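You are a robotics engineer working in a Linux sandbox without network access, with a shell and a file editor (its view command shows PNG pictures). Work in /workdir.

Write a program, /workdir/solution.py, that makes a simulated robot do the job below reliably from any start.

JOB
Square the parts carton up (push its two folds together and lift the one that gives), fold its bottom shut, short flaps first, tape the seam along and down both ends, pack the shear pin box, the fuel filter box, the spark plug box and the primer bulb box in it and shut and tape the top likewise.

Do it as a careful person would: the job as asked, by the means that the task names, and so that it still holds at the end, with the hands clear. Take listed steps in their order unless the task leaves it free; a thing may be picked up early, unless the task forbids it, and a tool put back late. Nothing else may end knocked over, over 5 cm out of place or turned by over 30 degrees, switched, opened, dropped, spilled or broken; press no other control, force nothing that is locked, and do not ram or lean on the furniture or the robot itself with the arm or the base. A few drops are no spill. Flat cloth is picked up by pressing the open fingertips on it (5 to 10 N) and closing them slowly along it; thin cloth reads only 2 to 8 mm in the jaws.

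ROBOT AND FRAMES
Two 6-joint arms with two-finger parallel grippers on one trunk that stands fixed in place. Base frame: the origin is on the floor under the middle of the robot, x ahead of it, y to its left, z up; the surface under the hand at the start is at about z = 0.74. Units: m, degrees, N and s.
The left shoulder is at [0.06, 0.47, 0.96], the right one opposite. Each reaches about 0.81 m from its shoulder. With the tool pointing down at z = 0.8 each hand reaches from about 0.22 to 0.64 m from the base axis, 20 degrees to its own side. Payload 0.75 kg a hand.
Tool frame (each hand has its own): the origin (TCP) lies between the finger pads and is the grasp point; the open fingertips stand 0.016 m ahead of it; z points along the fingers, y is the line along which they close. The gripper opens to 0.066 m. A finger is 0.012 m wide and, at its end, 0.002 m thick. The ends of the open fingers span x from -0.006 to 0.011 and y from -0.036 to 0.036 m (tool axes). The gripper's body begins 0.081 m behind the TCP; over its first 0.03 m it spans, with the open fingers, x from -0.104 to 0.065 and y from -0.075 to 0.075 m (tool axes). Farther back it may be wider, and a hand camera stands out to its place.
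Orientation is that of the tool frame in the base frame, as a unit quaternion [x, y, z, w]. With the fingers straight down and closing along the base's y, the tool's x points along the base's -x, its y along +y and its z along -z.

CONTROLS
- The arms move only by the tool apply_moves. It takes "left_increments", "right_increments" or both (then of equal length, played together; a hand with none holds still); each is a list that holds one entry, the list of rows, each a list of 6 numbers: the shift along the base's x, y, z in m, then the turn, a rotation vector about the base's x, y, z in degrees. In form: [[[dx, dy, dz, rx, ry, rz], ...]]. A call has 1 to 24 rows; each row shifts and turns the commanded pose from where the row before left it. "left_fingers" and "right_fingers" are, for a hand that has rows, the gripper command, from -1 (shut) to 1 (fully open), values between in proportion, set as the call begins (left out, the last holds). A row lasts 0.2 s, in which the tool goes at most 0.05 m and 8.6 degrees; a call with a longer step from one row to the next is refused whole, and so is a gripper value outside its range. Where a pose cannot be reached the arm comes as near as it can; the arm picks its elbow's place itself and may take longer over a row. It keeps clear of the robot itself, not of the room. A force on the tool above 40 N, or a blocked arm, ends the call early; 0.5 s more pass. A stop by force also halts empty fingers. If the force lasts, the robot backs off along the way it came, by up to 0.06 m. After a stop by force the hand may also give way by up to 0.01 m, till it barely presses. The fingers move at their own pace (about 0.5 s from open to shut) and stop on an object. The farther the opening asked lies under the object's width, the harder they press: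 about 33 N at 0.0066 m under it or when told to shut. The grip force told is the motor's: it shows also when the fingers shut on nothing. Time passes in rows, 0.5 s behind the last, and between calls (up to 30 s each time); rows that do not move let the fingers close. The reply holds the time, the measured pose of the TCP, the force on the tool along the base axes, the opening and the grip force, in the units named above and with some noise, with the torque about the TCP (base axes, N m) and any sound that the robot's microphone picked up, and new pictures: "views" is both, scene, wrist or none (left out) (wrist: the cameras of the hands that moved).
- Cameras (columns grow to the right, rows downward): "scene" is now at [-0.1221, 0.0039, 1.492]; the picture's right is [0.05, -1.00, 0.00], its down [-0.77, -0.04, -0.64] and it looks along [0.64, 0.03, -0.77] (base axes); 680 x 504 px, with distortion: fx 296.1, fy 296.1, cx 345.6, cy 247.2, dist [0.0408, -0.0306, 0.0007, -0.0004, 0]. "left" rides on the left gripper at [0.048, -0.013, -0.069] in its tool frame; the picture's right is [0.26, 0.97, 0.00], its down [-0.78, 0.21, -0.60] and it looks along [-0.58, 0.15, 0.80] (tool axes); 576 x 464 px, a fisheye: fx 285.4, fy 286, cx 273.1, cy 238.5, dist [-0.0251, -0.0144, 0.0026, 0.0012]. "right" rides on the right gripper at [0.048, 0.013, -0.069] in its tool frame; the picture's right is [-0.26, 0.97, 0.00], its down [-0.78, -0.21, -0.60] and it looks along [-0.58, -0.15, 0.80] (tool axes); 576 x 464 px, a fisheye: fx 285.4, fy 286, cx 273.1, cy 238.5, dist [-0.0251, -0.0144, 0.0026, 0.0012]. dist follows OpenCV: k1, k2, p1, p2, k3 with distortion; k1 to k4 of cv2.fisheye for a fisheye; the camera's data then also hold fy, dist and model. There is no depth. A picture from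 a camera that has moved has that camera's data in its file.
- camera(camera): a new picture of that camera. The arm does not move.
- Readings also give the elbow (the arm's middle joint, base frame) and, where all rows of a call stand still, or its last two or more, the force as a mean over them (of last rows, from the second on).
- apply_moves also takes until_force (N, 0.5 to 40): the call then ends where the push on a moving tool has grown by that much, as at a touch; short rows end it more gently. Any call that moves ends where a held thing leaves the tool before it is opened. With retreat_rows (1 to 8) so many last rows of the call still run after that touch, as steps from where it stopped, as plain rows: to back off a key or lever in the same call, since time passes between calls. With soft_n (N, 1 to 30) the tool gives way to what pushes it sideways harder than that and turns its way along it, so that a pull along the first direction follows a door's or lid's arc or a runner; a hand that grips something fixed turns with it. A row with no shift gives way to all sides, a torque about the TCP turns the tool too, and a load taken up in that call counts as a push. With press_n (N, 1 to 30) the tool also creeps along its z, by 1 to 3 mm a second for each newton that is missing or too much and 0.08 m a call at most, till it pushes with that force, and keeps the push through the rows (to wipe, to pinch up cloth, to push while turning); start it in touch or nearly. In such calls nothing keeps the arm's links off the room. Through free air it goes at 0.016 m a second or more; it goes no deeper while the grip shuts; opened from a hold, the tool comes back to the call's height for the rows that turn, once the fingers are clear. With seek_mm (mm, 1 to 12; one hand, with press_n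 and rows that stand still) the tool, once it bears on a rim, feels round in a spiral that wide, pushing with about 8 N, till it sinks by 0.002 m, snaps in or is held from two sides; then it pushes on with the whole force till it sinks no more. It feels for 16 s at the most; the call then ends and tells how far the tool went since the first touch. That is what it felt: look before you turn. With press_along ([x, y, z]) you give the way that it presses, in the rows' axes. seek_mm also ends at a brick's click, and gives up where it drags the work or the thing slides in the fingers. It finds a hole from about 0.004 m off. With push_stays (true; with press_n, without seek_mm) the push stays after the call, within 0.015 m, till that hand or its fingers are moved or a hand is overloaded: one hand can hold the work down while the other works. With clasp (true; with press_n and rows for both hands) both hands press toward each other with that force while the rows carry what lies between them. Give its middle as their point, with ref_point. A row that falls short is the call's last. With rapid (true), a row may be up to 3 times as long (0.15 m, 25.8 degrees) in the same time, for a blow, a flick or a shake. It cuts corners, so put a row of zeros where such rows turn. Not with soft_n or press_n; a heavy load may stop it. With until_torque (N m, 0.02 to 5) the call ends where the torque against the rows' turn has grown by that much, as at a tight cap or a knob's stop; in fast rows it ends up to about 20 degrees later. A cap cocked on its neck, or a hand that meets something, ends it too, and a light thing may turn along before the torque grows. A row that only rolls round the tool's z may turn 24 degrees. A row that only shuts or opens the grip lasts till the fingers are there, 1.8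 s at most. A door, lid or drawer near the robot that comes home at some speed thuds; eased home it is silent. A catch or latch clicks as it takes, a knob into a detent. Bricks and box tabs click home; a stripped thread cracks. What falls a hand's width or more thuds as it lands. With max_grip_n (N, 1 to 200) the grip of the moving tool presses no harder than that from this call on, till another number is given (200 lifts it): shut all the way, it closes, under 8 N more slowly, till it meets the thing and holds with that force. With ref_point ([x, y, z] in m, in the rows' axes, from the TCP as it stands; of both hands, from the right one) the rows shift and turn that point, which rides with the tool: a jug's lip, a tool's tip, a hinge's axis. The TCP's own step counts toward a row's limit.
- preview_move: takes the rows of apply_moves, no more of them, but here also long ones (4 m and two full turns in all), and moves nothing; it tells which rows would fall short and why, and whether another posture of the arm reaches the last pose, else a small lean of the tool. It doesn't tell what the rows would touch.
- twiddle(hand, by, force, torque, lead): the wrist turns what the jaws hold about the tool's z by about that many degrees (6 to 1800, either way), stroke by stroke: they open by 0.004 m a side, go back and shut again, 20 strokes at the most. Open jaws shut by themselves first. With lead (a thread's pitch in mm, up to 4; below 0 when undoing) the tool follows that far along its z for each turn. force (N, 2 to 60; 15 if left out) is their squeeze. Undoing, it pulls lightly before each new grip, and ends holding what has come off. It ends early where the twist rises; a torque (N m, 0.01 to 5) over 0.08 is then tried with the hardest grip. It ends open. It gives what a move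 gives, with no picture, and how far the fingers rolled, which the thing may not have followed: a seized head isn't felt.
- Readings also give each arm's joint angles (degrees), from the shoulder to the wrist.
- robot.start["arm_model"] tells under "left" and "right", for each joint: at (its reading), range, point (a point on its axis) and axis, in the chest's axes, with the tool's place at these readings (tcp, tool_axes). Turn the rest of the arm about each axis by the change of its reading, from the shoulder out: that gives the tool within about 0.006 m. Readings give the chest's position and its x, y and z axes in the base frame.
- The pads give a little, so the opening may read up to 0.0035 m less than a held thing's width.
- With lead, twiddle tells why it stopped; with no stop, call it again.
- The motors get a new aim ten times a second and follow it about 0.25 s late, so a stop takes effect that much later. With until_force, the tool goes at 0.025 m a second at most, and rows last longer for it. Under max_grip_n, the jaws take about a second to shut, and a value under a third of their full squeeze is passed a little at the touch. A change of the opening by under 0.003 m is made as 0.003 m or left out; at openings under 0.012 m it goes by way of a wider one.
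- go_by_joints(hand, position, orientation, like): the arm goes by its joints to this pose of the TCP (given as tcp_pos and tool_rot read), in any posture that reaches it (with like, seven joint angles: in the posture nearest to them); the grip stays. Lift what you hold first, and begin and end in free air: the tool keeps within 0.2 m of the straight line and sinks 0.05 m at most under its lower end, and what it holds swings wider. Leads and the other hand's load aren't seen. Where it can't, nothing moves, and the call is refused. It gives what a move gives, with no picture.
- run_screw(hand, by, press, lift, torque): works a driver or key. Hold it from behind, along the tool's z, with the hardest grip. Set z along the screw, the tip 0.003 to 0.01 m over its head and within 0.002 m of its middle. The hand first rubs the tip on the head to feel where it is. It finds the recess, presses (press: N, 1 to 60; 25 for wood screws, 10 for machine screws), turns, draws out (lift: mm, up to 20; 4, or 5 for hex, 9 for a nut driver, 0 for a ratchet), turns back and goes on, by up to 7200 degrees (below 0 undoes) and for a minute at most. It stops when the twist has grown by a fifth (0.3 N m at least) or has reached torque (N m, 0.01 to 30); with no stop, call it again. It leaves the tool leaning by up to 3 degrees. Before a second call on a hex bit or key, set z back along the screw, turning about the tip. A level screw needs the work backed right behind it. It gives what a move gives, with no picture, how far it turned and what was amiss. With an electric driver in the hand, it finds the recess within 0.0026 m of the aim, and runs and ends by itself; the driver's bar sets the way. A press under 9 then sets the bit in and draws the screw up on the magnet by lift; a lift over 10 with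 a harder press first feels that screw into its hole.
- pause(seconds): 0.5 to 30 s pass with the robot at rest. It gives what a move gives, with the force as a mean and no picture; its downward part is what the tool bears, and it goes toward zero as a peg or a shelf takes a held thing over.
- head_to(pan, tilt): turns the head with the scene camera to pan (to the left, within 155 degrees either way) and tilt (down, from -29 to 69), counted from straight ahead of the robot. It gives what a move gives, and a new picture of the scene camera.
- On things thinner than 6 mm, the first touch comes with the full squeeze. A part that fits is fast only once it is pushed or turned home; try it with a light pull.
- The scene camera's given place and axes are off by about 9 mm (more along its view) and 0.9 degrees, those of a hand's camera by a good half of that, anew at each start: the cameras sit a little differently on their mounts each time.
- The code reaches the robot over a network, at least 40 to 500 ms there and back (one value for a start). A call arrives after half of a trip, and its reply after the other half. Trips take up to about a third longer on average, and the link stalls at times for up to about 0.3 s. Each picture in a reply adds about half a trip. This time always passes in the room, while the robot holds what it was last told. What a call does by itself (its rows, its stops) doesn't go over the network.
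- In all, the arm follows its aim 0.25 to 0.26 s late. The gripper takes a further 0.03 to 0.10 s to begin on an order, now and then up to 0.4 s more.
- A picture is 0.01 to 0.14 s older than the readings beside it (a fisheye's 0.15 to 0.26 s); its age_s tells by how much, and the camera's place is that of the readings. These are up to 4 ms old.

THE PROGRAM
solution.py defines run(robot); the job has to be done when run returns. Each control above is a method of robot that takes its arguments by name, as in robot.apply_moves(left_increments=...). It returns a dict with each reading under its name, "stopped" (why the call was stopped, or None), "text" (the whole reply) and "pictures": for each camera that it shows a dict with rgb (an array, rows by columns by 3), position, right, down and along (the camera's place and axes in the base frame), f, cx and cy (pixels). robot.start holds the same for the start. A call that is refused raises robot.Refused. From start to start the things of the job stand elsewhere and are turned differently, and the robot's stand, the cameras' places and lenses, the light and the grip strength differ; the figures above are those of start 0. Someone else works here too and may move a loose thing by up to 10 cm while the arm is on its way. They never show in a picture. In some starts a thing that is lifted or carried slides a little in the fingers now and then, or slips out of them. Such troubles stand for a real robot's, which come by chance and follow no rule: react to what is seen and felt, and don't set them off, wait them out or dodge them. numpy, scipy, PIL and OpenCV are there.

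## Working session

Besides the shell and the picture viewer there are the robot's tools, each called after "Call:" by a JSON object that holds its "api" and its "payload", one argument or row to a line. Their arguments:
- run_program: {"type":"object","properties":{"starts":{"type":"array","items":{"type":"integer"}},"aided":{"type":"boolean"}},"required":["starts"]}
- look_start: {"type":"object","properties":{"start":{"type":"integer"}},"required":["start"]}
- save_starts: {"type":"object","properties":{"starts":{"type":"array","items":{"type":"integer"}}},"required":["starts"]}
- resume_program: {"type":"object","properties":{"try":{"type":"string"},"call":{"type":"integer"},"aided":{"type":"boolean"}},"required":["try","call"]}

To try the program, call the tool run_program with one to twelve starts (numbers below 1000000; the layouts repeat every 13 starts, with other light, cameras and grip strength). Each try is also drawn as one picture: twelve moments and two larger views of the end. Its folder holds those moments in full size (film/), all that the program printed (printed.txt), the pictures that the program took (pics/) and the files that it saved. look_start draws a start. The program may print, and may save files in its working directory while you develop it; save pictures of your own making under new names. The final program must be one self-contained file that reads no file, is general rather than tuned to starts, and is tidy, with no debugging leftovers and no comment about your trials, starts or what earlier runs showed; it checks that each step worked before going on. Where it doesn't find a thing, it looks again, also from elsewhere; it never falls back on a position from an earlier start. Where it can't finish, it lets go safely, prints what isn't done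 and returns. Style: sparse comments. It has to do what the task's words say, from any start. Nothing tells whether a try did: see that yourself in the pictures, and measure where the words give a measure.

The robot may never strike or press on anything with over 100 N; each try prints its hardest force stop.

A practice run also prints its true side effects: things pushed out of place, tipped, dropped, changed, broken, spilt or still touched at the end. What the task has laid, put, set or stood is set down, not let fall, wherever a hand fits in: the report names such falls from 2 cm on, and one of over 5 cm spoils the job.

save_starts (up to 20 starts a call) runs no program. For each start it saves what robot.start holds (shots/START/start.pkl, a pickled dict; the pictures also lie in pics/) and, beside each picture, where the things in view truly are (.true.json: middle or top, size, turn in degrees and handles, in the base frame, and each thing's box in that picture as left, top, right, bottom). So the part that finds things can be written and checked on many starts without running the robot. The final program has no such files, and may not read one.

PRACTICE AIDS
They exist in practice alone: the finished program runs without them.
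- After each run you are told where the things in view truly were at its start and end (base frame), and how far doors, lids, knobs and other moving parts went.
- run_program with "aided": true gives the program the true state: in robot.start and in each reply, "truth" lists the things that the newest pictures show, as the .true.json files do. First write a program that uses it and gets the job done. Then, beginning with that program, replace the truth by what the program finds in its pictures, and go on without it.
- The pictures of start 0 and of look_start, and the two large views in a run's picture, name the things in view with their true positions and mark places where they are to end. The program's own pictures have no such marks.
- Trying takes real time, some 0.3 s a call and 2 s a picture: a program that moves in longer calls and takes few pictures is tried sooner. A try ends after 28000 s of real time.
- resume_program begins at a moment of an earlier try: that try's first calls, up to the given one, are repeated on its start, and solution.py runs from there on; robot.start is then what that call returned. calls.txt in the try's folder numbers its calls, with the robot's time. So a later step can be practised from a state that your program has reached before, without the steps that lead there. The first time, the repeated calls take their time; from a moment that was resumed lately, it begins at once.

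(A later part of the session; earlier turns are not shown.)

```bash
cd /workdir; wc -l dev/core.py dev/see.py dev/work.py dev/plan.py dev/job.py
```

```text
   498 dev/core.py
   452 dev/see.py
   671 dev/work.py
   302 dev/plan.py
   351 dev/job.py
  2274 total
```

```bash
cd /workdir; cat dev/job.py
```

```text
from plan import *

# ---------------------------------------------------------------- the job


class Job(Motions):
    """The steps in their order, each looked at before and after, and tried again where it has not worked."""
    plan = gun_place = last_seen = doubted = None

    def steps(self):
        return [('finding the things', self.get_ready),
                *((f'laying the {name} aside', self.park, name) for name in BOXES),
                ('laying the tape gun ready', lambda: self.bring_gun(self.plan.rest, .018, 6)),
                ('drawing the flat carton up', self.line_up),
                ('squaring the carton', self.open_up),
                ('standing the carton up', self.stand_up),
                ('making the carton stay square', self.true_up),
                ('folding the short bottom flaps', self.shut_short),
                ('turning the carton for taping', self.turn_round),
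                ('shutting and taping the bottom', self.seal),
                ('turning the carton over', lambda: self.carry(self.plan.pack)),
                ('spreading the top flaps', self.spread),
                *((f'packing the {name}', self.pack, name) for name in BOXES),
                ('moving the carton for taping', lambda: self.carry(self.plan.seal)),
                ('folding the short top flaps', self.shut_short),
                ('shutting and taping the top', self.seal),
                ('putting the tape gun back', lambda: self.bring_gun(self.gun_place, .028, 14)),
                ('taking the hands away', self.go_home, *HANDS)]

    def persist(self, act, done, tries=3, hands=HANDS):
        for _ in range(tries):
            trouble = 'it does not come out right'
            try:
                act()
            except Failed as failure:
                trouble = str(failure)
                self.withdraw(*hands)
            if done():
                return
            print('not yet:', trouble)
        raise Failed(trouble)

    def ensure(self, done, act, tries=3, hands=HANDS):
        if not done():
            self.persist(act, done, tries, hands)

    def rise(self, h):
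        """Straight up out of whatever the hand is in; then the controller's aim is taken up anew."""
        arm = self.arm[h]
        for _ in range(3):
            p, R = self.goal(h)
            up = p + np.clip(self.scene.z + .3 + .1 * (h == 'right' and self.scene.handled == 'tape gun') - p[2], .02, .2) * Z
            try:
                if margin(inverse(h, up, R, arm.q)) > 0:
                    self.move(h, up)
                else:
                    self.play(self.between({h: arm.q}, {h: arm.q - vec(0, 18, 0, 0, 0, 0)}))
                return self.anchor(h, arm.q)
            except Failed:
                pass

    def withdraw(self, *hands):
        """After a mishap: get clear, and put back what is still held."""
        self.call('pause', seconds=1.5)
        with suppress(Stopped):
            self.play({h: [self.joints(h)] for h in hands}, hold=3)
        for h in hands[::-1]:
            put_back = self.put_back.get(h)
            if put_back and len(self.held[h]) and self.width(h) > .012:
                try:
                    put_back()
                    continue
                except Failed:
                    pass
            self.holds_nothing(h)
            with suppress(Stopped):
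                self.let_go(h, to=opening(self.width(h) + .03))
            self.rise(h)
        self.scene.handled = None

    def pick_box(self, hand, name, box, R):
        inhand = self.take_box(hand, name, box, R)

        def put_back():
            self.rise(hand)
            self.lay_box(hand, name, inhand, self.scene.boxes[name])

        self.put_back[hand] = put_back
        return inhand

    def lay_box(self, hand, name, inhand, to):
        p, R = self.holding(inhand, to)
        self.travel({hand: (p + HOVER * Z, R)}, hold=0)
        self.put_box(hand, name, self.see_held(hand, name, inhand), to, .05)

    def search(self, find, what, near, views=None, hands=HANDS):
        """Look for a thing where it is expected, then from other sides, then all over the table."""
        def look_at(target, dip=50):
            views = self.watch(target, hands, dip)
            return find(views) if views else None

        found = views and find(views) or look_at(near) or look_at(near, 70)
        for x, y in product((.38, .58), (-.35, 0, .35)):
            if not found:
                glimpse = look_at(vec(x, y, self.scene.z))
                found = glimpse and look_at(glimpse.c)
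        self.expect(found, f'the {what} is not found')
        return found

    def see_box(self, name, views=None):
        was = self.scene.boxes.get(name)
        near = was.c if was else vec(.45, 0, self.scene.z)
        self.scene.boxes[name] = self.search(lambda views: self.scene.find_box(name, views), name, near, views, self.facing(near))
        return self.scene.boxes[name]

    def see_held(self, hand, name, inhand):
        view, = self.look(hand)
        p, R = view.tool
        x, _, z = inhand.R.T * (1, 0, 1)  # the jaws set the box square
        seen = self.scene.find_held(name, view, Block(p + R @ inhand.c, R @ frame(z, x), inhand.half))
        if not seen:
            return inhand
        return replace(inhand, c=inhand.c + ((seen.c - p) @ R - inhand.c) * (1, 0, .5))

    def facing(self, point):
        return [h for h in HANDS if SIDE[h] * point[1] > -.15]

    def see_gun(self, views=None):
        near = self.scene.gun or self.plan and self.plan.rest
        self.scene.gun = self.search(self.scene.find_gun, 'tape gun', near.c if near else vec(.45, -.35, self.scene.z),
                                     views, ['right'])
        return self.scene.gun

    def unmoved(self, what, was, seen, *within):
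        """A thing as a close look shows it. If that fails twice where it is found from afar, the far look counts."""
        doubted, self.doubted = self.doubted, None
        if seen and seen.near(was, *within):
            return seen
        if doubted and norm(doubted.c - was.c) < .005:
            return was
        self.doubted = was
        raise Failed(f'the {what} has been moved')

    def gun_below(self):
        gun = self.scene.gun
        seen = self.scene.fit_gun(self.look('right'), (*gun.c[:2], gun.yaw), gun.flipped)
        return self.unmoved('tape gun', gun, seen, .008, 4)

    def see_carton(self, *free, hands=HANDS):
        """The carton as it should be now, or else as it was when last seen."""
        def find(views):
            carton, share = self.scene.fit_carton(views, self.scene.carton, *free)
            guesses = [(carton,), (self.last_seen,), (replace(carton, left=30, right=30), 'left', 'right')]
            for guess in guesses[:2 + (carton.stance != 'lying')]:
                if share < .93:
                    carton, share = max((carton, share), self.scene.fit_carton(views, *guess, *free), key=lambda f: f[1])
            self.views = views
            return carton if share > .88 else None

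        self.scene.carton = self.last_seen = self.search(find, 'carton', self.scene.carton.c, None, hands)
        return self.scene.carton

    def is_taped(self):
        self.carton_is(left=90, right=90)
        carton = self.see_carton()
        a, lid = carton.R[:, 0], carton.top + .004 * Z
        for out in (a, -a):
            self.views += self.face(lid + LONG * out - .03 * Z, out)
        ends = [self.scene.tape_on(self.views, lid + LONG * out - .01 * Z, -Z, out, .026).mean() for out in (a, -a)]
        return min(ends) > .8 and self.scene.tape_on(self.views, lid - .088 * a, a, Z, .176).mean() > .9

    def get_ready(self):
        try:
            self.take_stock(survey(self, 0))
        except Failed as failure:
            print('not yet:', failure)
            self.take_stock(survey(self, .03))

    def take_stock(self, views):
        calibration, points = calibrate(views)
        for h, (offset, mount) in zip(HANDS, calibration):
            arm = self.arm[h]
            arm.offset, arm.mount, arm.q = offset, mount, arm.q + offset - arm.offset
        scene = self.scene = Scene(views, points)
        scene.carton = self.search(scene.find_flat, 'flat carton', vec(.4, 0, scene.z), views)
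        scene.z, self.last_seen = scene.carton.table, scene.carton
        self.gun_place = self.see_gun(views)
        for name in BOXES:
            self.see_box(name, views)
        self.plan = Plan(scene)

    def box_below(self, hand, name):
        was, seen = self.scene.boxes[name], self.scene.find_box(name, self.look(hand))
        if seen:
            alike = [b for b in seen.quarters() if (b.half[0] > b.half[1]) == (was.half[0] > was.half[1])]
            seen = self.scene.boxes[name] = max(alike, key=lambda b: b.R[:, 0] @ was.R[:, 0])
        self.scene.boxes[name] = self.unmoved(name, was, seen, .015, 15)
        return self.scene.boxes[name]

    def packing_grip(self, name, carton):
        hand, box = self.plan.packer[name], self.scene.boxes[name]
        to, R = slot(carton, self.plan.packer, name, box.half)
        grips = [(0, (hand, name, b, b.R @ to.R.T @ R)) for b in (box, box.turned(180)) if not box.upright]
        return best(self.scene, taking, grips, .5)

    def park(self, name):
        """Lay a box where it is out of the way and can be taken as it is to lie in the carton."""
        def parked():
            box = self.see_box(name)
            return self.plan.parking(self.scene, name, box.c[None])[0] > -.006 and self.packing_grip(name, self.plan.open_carton)

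        def shift():
            hand, _, box, R, to = self.plan.shift(self.scene, name)
            self.lay_box(hand, name, self.pick_box(hand, name, box, R), to)

        self.ensure(parked, shift, 5)

    def bring_gun(self, to, *within):
        def bring():
            gun, rest = self.scene.gun, self.plan.rest
            if gun.flipped and gun.near(rest, .03, 12):
                ways = [(back, (roll, back)) for roll in (-180, 180) for back in (0, .05, .1, .15)]
                self.turn_gun_over(*(best(self.scene, Motions.turn_gun_over, ways) or ways[0][1]))
            else:
                self.drag_gun(*next_drag(self.scene, rest if gun.flipped else to))

        self.ensure(lambda: self.see_gun().near(to, *within) and not self.scene.gun.flipped, bring, 6, ['right'])

    def line_up(self):
        x, y, yaw = self.plan.flat

        def stroke():
            flat = self.scene.carton
            twist = np.clip(wrap(yaw - flat.yaw), -60, 60)
            ways = [(0, (HANDS, x, y, flat.yaw + twist)), (1, (HANDS, x, y, flat.yaw))]
            ways += [(2, ([h], (x + flat.x) / 2, (y + flat.y) / 2, flat.yaw)) for h in HANDS]
            chosen = best(self.scene, Motions.slide, ways)
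            self.expect(chosen, 'the flat carton is out of reach')
            self.slide(*chosen)

        self.ensure(lambda: self.see_carton().near(self.plan.flat), stroke, 8)

    def open_up(self):
        def square():
            if self.scene.carton.alpha < 10:
                self.line_up()
            self.square(next(heights))

        heights = iter((.003, .0045, .0015, .0035, .002))  # the fold gives only if it is pushed at its crease
        self.persist(square, lambda: self.see_carton('alpha').alpha > 35, 5)

    def stand_up(self):
        self.persist(lambda: self.stand(*self.plan.fold[:2]), lambda: self.see_carton('alpha').stance == 'standing')

    def true_up(self):
        self.persist(lambda: self.shear(*self.plan.fold), lambda: self.see_carton('alpha').alpha > 82)
        self.carton_is(alpha=90)

    def shut_short(self):
        def fold():
            nonlocal blocked
            if blocked and self.scene.carton.stance == 'sitting':
                h, *other = blocked
                self.clasp(*self.plan.seal, rock=-50 * SIDE[h])  # the boxes slide out from under that flap
                self.see_carton('short', 'left', 'right')
                blocked = other + self.fold_short([h])
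            else:
                blocked = self.fold_short()

        blocked = []
        self.persist(fold, lambda: self.see_carton('short', 'left', 'right').short > 50 and not blocked, 6)

    def turn_round(self):
        self.persist(lambda: self.turn_by_flap(*self.plan.seal), lambda: self.see_carton('left', 'right').near(self.plan.seal))

    def seal(self):
        def lay_down():
            self.rise('right')
            self.lay_gun(self.plan.rest)

        def take_gun():
            self.move('left', *self.on_lid(0, 12))
            self.bring_gun(self.plan.rest, .03, 12)
            self.put_back['right'] = lay_down
            self.take_gun()

        def shut_and_tape():
            nonlocal whole
            if not self.scene.carton.near(self.plan.seal, .025, 10):
                with suppress(Failed):
                    self.carry(self.plan.seal, self.scene.carton.stance)
            self.fold_long()
            was, carton = self.scene.carton, self.see_carton(hands=['right'])
            self.expect(carton.near((was.x, was.y, was.yaw), .03, 12) and min(carton.left, carton.right) > 70, 'the long flaps are not shut')
            self.persist(take_gun, lambda: len(self.held['right']), 4, ['right'])
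            whole |= self.tape()
            self.lay_gun(self.plan.rest)
            self.leave_lid()

        whole = False
        self.persist(shut_and_tape, lambda: self.is_taped() and whole, 5)

    def carry(self, place, stance='sitting'):
        def clasp():
            ways = [(0, (*place, self.scene.carton.stance != stance))]
            if not self.scene.carton.near(place):
                ways += [(10 + skew, (*place, False, skew)) for skew in (0, .4, .8)]
            self.clasp(*(best(self.scene, Motions.clasp, ways) or ways[0][1]))

        self.persist(clasp, lambda: self.see_carton('left', 'right').near(place) and self.scene.carton.stance == stance, 4)

    def spread(self):
        self.persist(self.splay, lambda: max(self.see_carton('left', 'right').left, self.scene.carton.right) < -25)

    def pack(self, name):
        hand = self.plan.packer[name]

        def put_in():
            carton = self.scene.carton
            self.see_box(name)
            if not self.packing_grip(name, carton):
                self.park(name)
            inhand = self.pick_box(*self.packing_grip(name, carton))
            to = slot(carton, self.plan.packer, name, inhand.half)[0]
            self.shift(hand, .04 * Z, hold=0)
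            self.travel({hand: over_slot(carton, to, *self.holding(inhand, to))})
            self.put_box(hand, name, self.see_held(hand, name, inhand), to, headroom(carton, to))

        def is_in():
            to = slot(self.scene.carton, self.plan.packer, name, self.scene.boxes[name].half)[0]
            views = self.watch(self.scene.carton.c, [hand], 74, .3)
            self.see_carton('left', 'right')
            return self.scene.is_packed(name, views + self.views, to)

        self.persist(put_in, is_in)
        del self.scene.boxes[name]


def run(robot):
    job = Job(robot)
    steps = job.steps()
    for k, (what, act, *args) in enumerate(steps):
        try:
            act(*args)
        except Exception as trouble:
            print(f'stopped while {what}: {trouble}')
            print('not done:', '; '.join(step[0] for step in steps[k:]))
            with suppress(Exception):
                job.withdraw(*HANDS)
            return
    print('the carton is packed, shut and taped')
```

```bash
cd /workdir; sed -n 300,671p dev/work.py
```

```text
        def pose(t, up=0):
            Q, flap = rot(-e, 90 * t), rot(-e, 90 * t + bend * (1 - t))
            centre = vec(tube.x + t * (x - tube.x), tube.y + t * (y - tube.y),
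                         tube.table + up + .119 * sind(90 * t) + (tube.c[2] - tube.table) * cosd(90 * t))
            z = -flap @ (n * cosd(slant) + e * sind(slant))
            return centre + Q @ root + .047 * flap @ n, frame(z, np.cross(z, flap @ Z))

        p, R = pose(0, -.024)
        self.travel({h: (p + .04 * n + .08 * Z, R)}, fingers={h: 1}, hold=0)
        self.move(h, p + .04 * n)
        self.settle(h)
        self.move(h, p, step=.01)
        self.move(h, *pose(0), grip=-1, step=.005)
        self.pinch(h)
        self.follow({h: [pose(t, .003 + .024 * t * t) for t in np.linspace(.1, 1, 10)]}, step=.012, spin=4, hold=4)
        self.move(h, *pose(1), step=.004)
        self.let_go(h)
        self.shift(h, .06 * Z, hold=0)
        self.carton_is(stance='standing', x=x, y=y, alpha=tube.alpha - 6)

    def shear(self, x, y, yaw):
        """Work the corner creases by the two long flaps till the tube stays square."""
        start = self.scene.carton

        def pose(h, t, alpha, up=0):
            a, m, _ = rot(Z, start.yaw + t * wrap(yaw - start.yaw)).T
            centre = start.top + t * vec(x - start.x, y - start.y, 0) + (FLAP - .012 + up) * Z
            wall = .07 * (cosd(alpha) * a + sind(alpha) * m) + .002 * m
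            return centre + SIDE[h] * (wall - .045 * a), aim(heading(SIDE[h] * a), 40)

        self.travel({h: pose(h, 0, start.alpha, .06) for h in HANDS}, fingers={h: .5 for h in HANDS}, hold=0)
        self.both(lambda h, alpha: pose(h, 0, alpha), [start.alpha])
        self.settle(*HANDS)
        self.pinch(*HANDS)
        self.both(lambda h, alpha: pose(h, 1, alpha), [65, 80, 95, 110, 120, 130, 143], step=.01, hold=3)
        self.both(lambda h, alpha: pose(h, 1, alpha), [125, 110, 100, 90], step=.01)
        self.let_go(*HANDS)
        self.both(lambda h, up: pose(h, 1, 90, up), [.06], hold=0)
        self.carton_is(x=x, y=y, yaw=yaw, alpha=90)

    def fold_short(self, hands=HANDS, depth=.04, gap=.0185):
        """Each hand folds a short flap in with one finger and nips it toward its wall, so that it springs back level.

        Returns the hands whose flap has met something on its way."""
        carton = self.scene.carton
        a, m, _ = carton.R.T
        out = {h: -SIDE[h] * a for h in HANDS}
        if abs(a[1]) > .7:
            R = {h: aim(heading(-out[h]), 15, 90 * SIDE[h]) for h in HANDS}
            aside, come = 0, {h: .06 * Z + .01 * out[h] for h in HANDS}
        else:
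            R = {h: rot(np.cross(Z, out[h]), t) @ aim(heading(-SIDE[h] * m), 34) for h, t in zip(HANDS, (12, -5))}
            aside, come = .02, {h: .03 * Z + .12 * SIDE[h] * m + .01 * out[h] for h in HANDS}
        hinge = {h: carton.top - .004 * Z + .1 * out[h] - SIDE[h] * aside * m for h in HANDS}
        inner = {h: -np.sign(R[h][:, 1] @ out[h]) * Y for h in HANDS}

        def pose(h, angle, off=0, by=0):
            along, face = cosd(angle) * Z - sind(angle) * out[h], cosd(angle) * out[h] + sind(angle) * Z
            return touch(hinge[h] + .044 * along + (.004 + off) * face + by, R[h], TIP + .033 * inner[h],
                         -face * np.clip(angle / 45, 0, 2))

        def astride(h):
            return touch(hinge[h] - depth * Z + (.003 - gap) * out[h], R[h], TIP + gap / 2 * inner[h])

        self.travel({h: pose(h, 0, .014, come[h]) for h in hands}, fingers={h: 1 for h in hands}, hold=0)
        self.follow({h: [pose(h, 0, .022), pose(h, 0, .014)] for h in hands})
        self.settle(*hands)
        self.follow({h: [pose(h, t) for t in range(0, 121, 15)] + [astride(h)] for h in hands}, step=.008)
        down = [h for h in hands if self.pose(h)[0][2] < self.goal(h)[0][2] + .012]
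        if down:
            self.settle(*down, within=.002)
            with suppress(Stopped):  # a nip that barely touches counts as a lost hold
                self.let_go(*down, to=opening(gap))
            for _ in range(2):  # the crease takes its set slowly
                with suppress(Stopped):
                    self.play({h: [self.arm[h].q] for h in down}, hold=12)
        blocked = [h for h in hands if self.width(h) > gap + .004]
        self.let_go(*hands, to=1)
        self.follow({h: [pose(h, t) for t in (120, 105, 90, 70)] for h in hands}, step=.008, hold=0)
        self.follow({h: [pose(h, 70, 0, come[h] + .04 * Z)] for h in hands}, hold=0)
        self.carton_is(short=90)
        return blocked

    def turn_by_flap(self, x, y, yaw):
        """Lift the standing carton by a long flap and set it down elsewhere."""
        start, h = self.scene.carton, 'right'
        first, last = wrap(vec(start.yaw, yaw) + 135, 180) - 135

        def pose(t, up):
            a, m, _ = rot(Z, first + t * (last - first)).T
            centre = start.top + t * vec(x - start.x, y - start.y, 0)
            return centre + .072 * m + (FLAP - .014 + up) * Z, aim(heading(-a), 40)

        self.travel({'left': HOME, h: pose(0, .06)}, fingers={h: .5}, hold=0)
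        self.move(h, *pose(0, 0))
        self.settle(h)
        self.pinch(h)
        self.follow({h: [pose(t, .012) for t in np.linspace(0, 1, 13)]}, hold=0)
        self.move(h, *pose(1, 0), step=.006)
        self.let_go(h)
        self.move(h, *pose(1, .06), hold=0)
        self.carton_is(x=x, y=y, yaw=yaw)

    def on_lid(self, aside, force=0, up=0, back=.04):
        """The left hand's fingertips on the lid: on the seam one to each flap, else both beside the tape."""
        carton = self.scene.carton
        a, m, _ = carton.R.T
        return touch(carton.top - back * a + aside * m + (.006 + up) * Z, aim(heading(-m) + 35 * (aside == 0), 55), TIP, -force * Z)

    def fold_long(self):
        """Fold the long flaps down, each while the other hand steadies the carton; the left stays and holds both."""
        carton = self.scene.carton
        a, m, _ = carton.R.T
        R = {'left': aim(heading(-m), 55), 'right': aim(heading(m), 45)}

        def pose(h, angle, radius, off=0, force=0):
            out = SIDE[h] * m
            along, face = cosd(angle) * Z - sind(angle) * out, cosd(angle) * out + sind(angle) * Z
            return touch(carton.top + .072 * out + radius * along + (.003 + off) * face, R[h], TIP, -force * face)

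        def fold(h):
            return [pose(h, t, .048, 0, min(1.5 + t / 10, 4)) for t in range(0, 76, 15)] + [pose(h, 90, .048, .004, 11)]

        self.travel({h: pose(h, 0, .09, .11) for h in HANDS}, fingers=OPEN, hold=0)
        self.both(lambda h, radius: pose(h, 0, radius, .08), [.022])
        self.settle(*HANDS)
        self.both(lambda h, off: pose(h, 0, .03, off), [.025], step=.007, hold=0)
        self.follow({'left': [pose('left', 0, .032, 0, 3 * cosd(t)) for t in (90, 45, *range(15, 91, 15))],
                     'right': [pose('right', 0, .048, .012), *fold('right')]}, step=.007)
        self.follow({'left': [pose('left', 0, .04, .008), *fold('left')]}, step=.007)
        self.expect(all((self.spot(h, TIP) - carton.top) @ m * SIDE[h] < .04 for h in HANDS), 'a long flap jams')
        self.carton_is(left=90, right=90)
        self.follow({'left': [self.on_lid(.024, 0, .01, 0), self.on_lid(.02, 0, .012), self.on_lid(0, 0, .012)]}, step=.008)
        self.settle('left', within=.002)
        self.move('left', *self.on_lid(0, 12), step=.006)
        self.follow({'right': [pose('right', 90, .048, .03), pose('right', 0, .1, .1)]}, hold=0)

    def gun_pose(self, roller, G, force=FREE[:3]):
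        return touch(roller, G @ GUN_GRIP, (ROLLER - GRIP) @ GUN_GRIP, force)

    def gun_on_its_nose(self, gun, t, up):
        """The gun with its roller end on the table, from lying (0) to hanging (1) under the hand."""
        G = turn(t * turn_of(gun_frame(150, -105) @ gun.R.T)) @ gun.R
        roller = gun.c + gun.R @ GRIP + G @ (ROLLER - GRIP)
        nose = .0125 * norm(G[2, :2]) + .029 * abs(G[2, 2])
        return self.gun_pose(vec(*roller[:2], self.scene.z + nose + up), G)

    def holds_gun(self, grip=GRIP, R=GUN_GRIP, weight=4):
        self.held['right'] = placed(GUN, -grip @ R, R.T)
        self.arm['right'].load = weight, (.022 * X - grip) @ R

    def gun_below(self):
        return self.scene.gun

    def grip_gun(self, p, R):
        h = 'right'
        self.travel({h: (p + HOVER * Z, R)}, fingers={h: 1}, hold=0)
        self.scene.handled = 'tape gun'
        self.move(h, p + .035 * Z)
        self.gun_below()
        self.settle(h)
        self.move(h, p, step=.01)
        self.move(h, grip=-1, hold=4, max_grip_n=200)
        self.expect(.016 < self.width(h) < .032, 'the fingers missed the tape gun')

    def release_gun(self, gun):
        h = 'right'
        self.let_go(h, to=1)
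        self.holds_nothing(h)
        self.shift(h, .07 * Z, hold=0)
        self.scene.gun, self.scene.handled = gun, None

    def drag_gun(self, to, R):
        """Slide the gun over the table by the end of its handle."""
        gun = self.scene.gun
        self.grip_gun(gun.c + gun.R @ HANDLE_END, gun.R @ R)
        self.holds_gun(HANDLE_END, R, 0)
        self.move('right', to.c + to.R @ HANDLE_END, to.R @ R, step=.012, spin=3)
        self.settle('right', within=.004)
        self.release_gun(to)

    def turn_gun_over(self, half_turn, back, steep=62):
        """Raise the end of the handle till the gun has swung in line with the fingers, roll it, and let it down again."""
        gun = self.scene.gun

        def pose(slope, roll, up=0):
            end = HANDLE_END + .29 * vec(1 - cosd(slope), 0, sind(slope)) - back * min(slope / 40, 1) * X
            t = slope / steep
            return gun.c + gun.R @ end + (up - .016 * t) * Z, gun.R @ aim(0, 10 + t * (80 - steep), roll)

        slopes = np.linspace(0, steep, 7)
        self.grip_gun(*pose(0, 0))
        self.follow({'right': [pose(slope, 0) for slope in slopes]}, hold=0)
        self.follow({'right': [pose(steep, roll, .045) for roll in np.linspace(0, half_turn, 4)]}, hold=0)
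        self.follow({'right': [pose(slope, half_turn) for slope in slopes[::-1]]}, step=.012)
        self.release_gun(replace(gun, flipped=not gun.flipped))

    def take_gun(self):
        gun, h = self.scene.gun, 'right'
        self.grip_gun(*self.gun_on_its_nose(gun, 0, 0)[:2])
        self.holds_gun(weight=2)
        self.follow({h: [self.gun_on_its_nose(gun, t, .002) for t in np.linspace(0, 1, 16)]}, hold=0)
        self.holds_gun()
        self.move(h, *self.gun_on_its_nose(gun, 1, .1))
        self.expect(self.width(h) > .016, 'the tape gun has left the hand')

    def lay_gun(self, gun):
        h = 'right'
        self.travel({h: self.gun_on_its_nose(gun, 1, .1)}, hold=0)
        self.move(h, *self.gun_on_its_nose(gun, 1, .014))
        self.holds_gun(weight=2)
        self.follow({h: [self.gun_on_its_nose(gun, t, .008 * min(4 * t, 1)) for t in np.linspace(1, 0, 16)]}, hold=0)
        self.arm[h].load = Arm.load
        self.move(h, *self.gun_on_its_nose(gun, 0, 0))
        self.release_gun(gun)

    def tape(self, low=-150, start=-.046, depth=-.064, cut=-.052):
        """Roll the tape up the far wall, along the seam and down the near wall, feeling for each face, and cut it.

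        Returns whether it went from wall to wall in one piece."""
        carton, h, r = self.scene.carton, 'right', .0125
        a, top, end = carton.R[:, 0], carton.top + .002 * Z, LONG + r
        lid = twist = 0

        def roller():
            return rot(Z, -twist) @ (ROLLER - GRIP) @ GUN_GRIP

        def pose(s, z, pitch, along=0, up=0):
            return touch(top + s * a + (z + lid) * Z, gun_frame(heading(-a), pitch) @ GUN_GRIP, roller(), along * a + up * Z)

        def where():
            return ((self.spot(h, roller()) - top) @ carton.R)[::2]

        def roll(*stops):
            """Returns where the roller has got to, along the seam and in height."""
            self.follow({h: [pose(*stop) for stop in stops]}, step=.006, spin=3)
            self.expect(self.width(h) > .016, 'the tape gun has left the hand')
            return where()

        def along_lid(s, pitch, drag=-2):
            got, height = roll((s, r, pitch, drag, -8))
            self.expect(abs(got - s) < .016 and abs(height - r) < .02, 'the roller is caught')
            return height - r

        def meet_wall(s, z, pitch, way):
            """Inward till the roller bears firmly, and farther while the tape is not heard.

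            On the way the gun may twist by 9 degrees, which pries the jaws open."""
            nonlocal twist
            heard, lowest, met, firm, free, enough = self.listen(), np.inf, None, 0, 8, False
            while free and not enough:
                got, height = roll((s, z, pitch, 2.5 * way))
                if height - lowest > .005 or (s - got) * way > (.011 if heard('rip') else .013):
                    break
                more = np.clip((self.width(h) - shut - .0002) / .00016, abs(twist), 9) - abs(twist)
                twist += way * more
                lost, lowest = abs(where()[0] - got), min(lowest, height)
                if not met and (more and free < 8 or heard('rip') and way < 0):
                    met = s, got
                elif met:
                    firm = 0 if more else firm + 1
                free -= not met
                enough = firm >= (2 if heard('rip') or abs(twist) > 8.9 else 4)
                s += way * (.004 * (not enough) - lost)
            return s, *(met or (s, got))

        self.move('left', *self.on_lid(0, 15))
        self.travel({h: pose(end + .02, .02, -100)}, hold=0)
        self.move(h, *pose(end + .014, start, -100))
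        self.settle(h)
        shut = self.width(h)
        s, touching, got = meet_wall(end, start, -100, -1)
        roll((s, start + .004, -100, -3, 1.5), (s, -.03, -100, -3, 1.5))
        on_the_way = self.listen()
        roll((s, 0, -100, -3, 1.5))
        twist = 0
        roll((touching, .004, -100, -3, 1.5))
        for landing in np.clip(got - .021, .08, .096) - vec(0, .009):
            lid = 0
            roll((landing + .004, .024, -100, -2, 1), (landing, .022, -100))
            for _ in range(2):
                lid = along_lid(landing, -100, -1)
            heard = self.listen()
            roll((landing - .018, r, -100, -2, -8))
            if self.width(h) < shut + .0005:  # else the roller has slid back over the edge
                break
            roll((landing - .004, .024, -100))
        for drag in (-2, 0):
            lid = along_lid(.035, -90, drag)
        self.expect(heard('rip'), 'the tape does not take')
        self.follow({'left': [self.on_lid(0), self.on_lid(0, 0, .015), self.on_lid(.048, 0, .015),
                              self.on_lid(.048), self.on_lid(.048, 18)]}, step=.008)
        for s in (-.02, -.075):
            lid = along_lid(s, -90)
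        roll((-.078, r, -110, 0, -7), (-.078, r - .003, low, 0, -8))
        for s in -end - vec(.005, .013, .021):
            height = roll((s, r - .003, low, -1, -8), (s, -.01, low))[1]
            if height < lid:
                break
        edge, lid = lid, lid - np.clip(height - lid + .007, 0, .008)
        heard = self.listen()
        s = meet_wall(s + .006, -.01, low, 1)[0]
        for _ in range(2):
            if not heard('rip') and self.width(h) < shut + .0034:  # twisted farther, the blade would cut
                s, lid = s + .004, lid + .003
                roll((s, -.01, low, 3))
        whole = not on_the_way('snap')
        self.expect(roll((s, -.02, low, 3, -1), (s + .002, -.032, low, 3, -1))[1] < edge - .018, 'the roller is caught')
        roll((s + .004, depth, low, 3, -1))
        heard = self.listen()
        for pitch in range(low, -107, 6):
            if not heard('snap'):
                roll((s + .002, cut, pitch, 3))
        twist = 0
        roll((s - .016, -.042, -125), (s - .04, -.042, -120), (s - .04, .04, -115))
        return whole

    def leave_lid(self):
        self.follow({'left': [self.on_lid(.048, 0, .06), self.on_lid(.14, 0, .12)]}, hold=0)

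    def clasp(self, x, y, yaw, flip=False, skew=0, rock=0):
        """Carry the carton between the fingertips of both hands; on the way they may turn it over, or rock its far end up.

        Skew hands reach farther: they leave out that share of the carton's turn and touch with one finger each."""
        start, half = self.scene.carton, WIDE
        tip = EDGE + .033 * np.sign(skew * start.yaw) * Y

        def pose(h, t, force=0, up=0, gap=0, lean=0):
            turned, angle = start.yaw + t * wrap(yaw - start.yaw), 180 * t * flip + rock * min(3 * t, 3 - 3 * t, 1)
            Q = rot(Z, turned)
            T, out = Q @ rot(Y, -angle), SIDE[h] * Q[:, 1]
            height = .104 * abs(sind(angle)) + (max(.118 * cosd(angle), -.05 * cosd(angle)) if flip
                                                else (start.c[2] - start.table) * cosd(angle) + .005)
            centre = vec(start.x + t * (x - start.x), start.y + t * (y - start.y), start.table + height + up)
            R = T @ (aim(-90 * SIDE[h], 90 + 14 * t, 180) if flip else aim(-turned * skew - 90 * SIDE[h], 80))
            return touch(centre + .01 * T[:, 2] + (half + gap) * out, rot(np.cross(out, Z), lean) @ R, tip, -force * out)

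        self.travel({h: solve(h, pose(h, 0, 0, .12, .085, 35), *(pose(h, t / 6) for t in range(7))) for h in HANDS},
                    fingers=OPEN, hold=0)
        self.follow({h: [pose(h, 0, 0, .01, .08, 30), pose(h, 0, 0, 0, .012)] for h in HANDS})
        self.settle(*HANDS)
        self.both(lambda h, force: pose(h, 0, force), [0, 11], step=.006)
        half = norm(self.spot('left', tip) - self.spot('right', tip)) / 2
        self.expect(abs(half - WIDE) < .015, 'the hands missed the carton')
        self.both(lambda h, t: pose(h, t, 11, .018 if flip else .012), np.linspace(0, 1, 33 if flip else 25 if rock else 4),
                  step=.02 if flip else .01, hold=0)
        self.both(lambda h, t: pose(h, t, 11, 0, 0, 6 * flip), [1], step=.005)
        self.follow({h: [pose(h, 1, 0, 0, .003, 6 * flip), pose(h, 1, 0, .01, .08, 30), pose(h, 1, 0, .14, .085, 35)]
                     for h in HANDS}, step=.015, hold=0)
        self.carton_is(x=x, y=y, yaw=yaw)
        if flip:
            self.carton_is(stance='sitting', short=0, left=0, right=0)

    def splay(self, end=105):
        """Bend the long flaps outward, out of the hands' way."""
        carton = self.scene.carton
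        m = carton.R[:, 1]

        def pose(h, angle, radius=.05, off=0):
            out = SIDE[h] * m
            along, face = cosd(angle) * Z + sind(angle) * out, sind(angle) * Z - cosd(angle) * out
            R = aim(heading(-out), 10, 90)
            return touch(carton.top + .072 * out + radius * along + (.003 + off) * face, R,
                         TIP - .034 * np.sign(R[:, 1] @ out) * Y)

        self.travel({h: pose(h, 0, .11, .015) for h in HANDS}, fingers=OPEN, hold=0)
        self.both(lambda h, off: pose(h, 0, .05, off), [.012])
        self.settle(*HANDS)
        self.both(pose, [*range(0, 91, 15), end], step=.008, hold=3)
        self.both(pose, [90, 70, 55], step=.008, hold=0)
        self.both(lambda h, off: pose(h, 55, .09, off), [.07], hold=0)
        self.carton_is(left=-50, right=-50)
```

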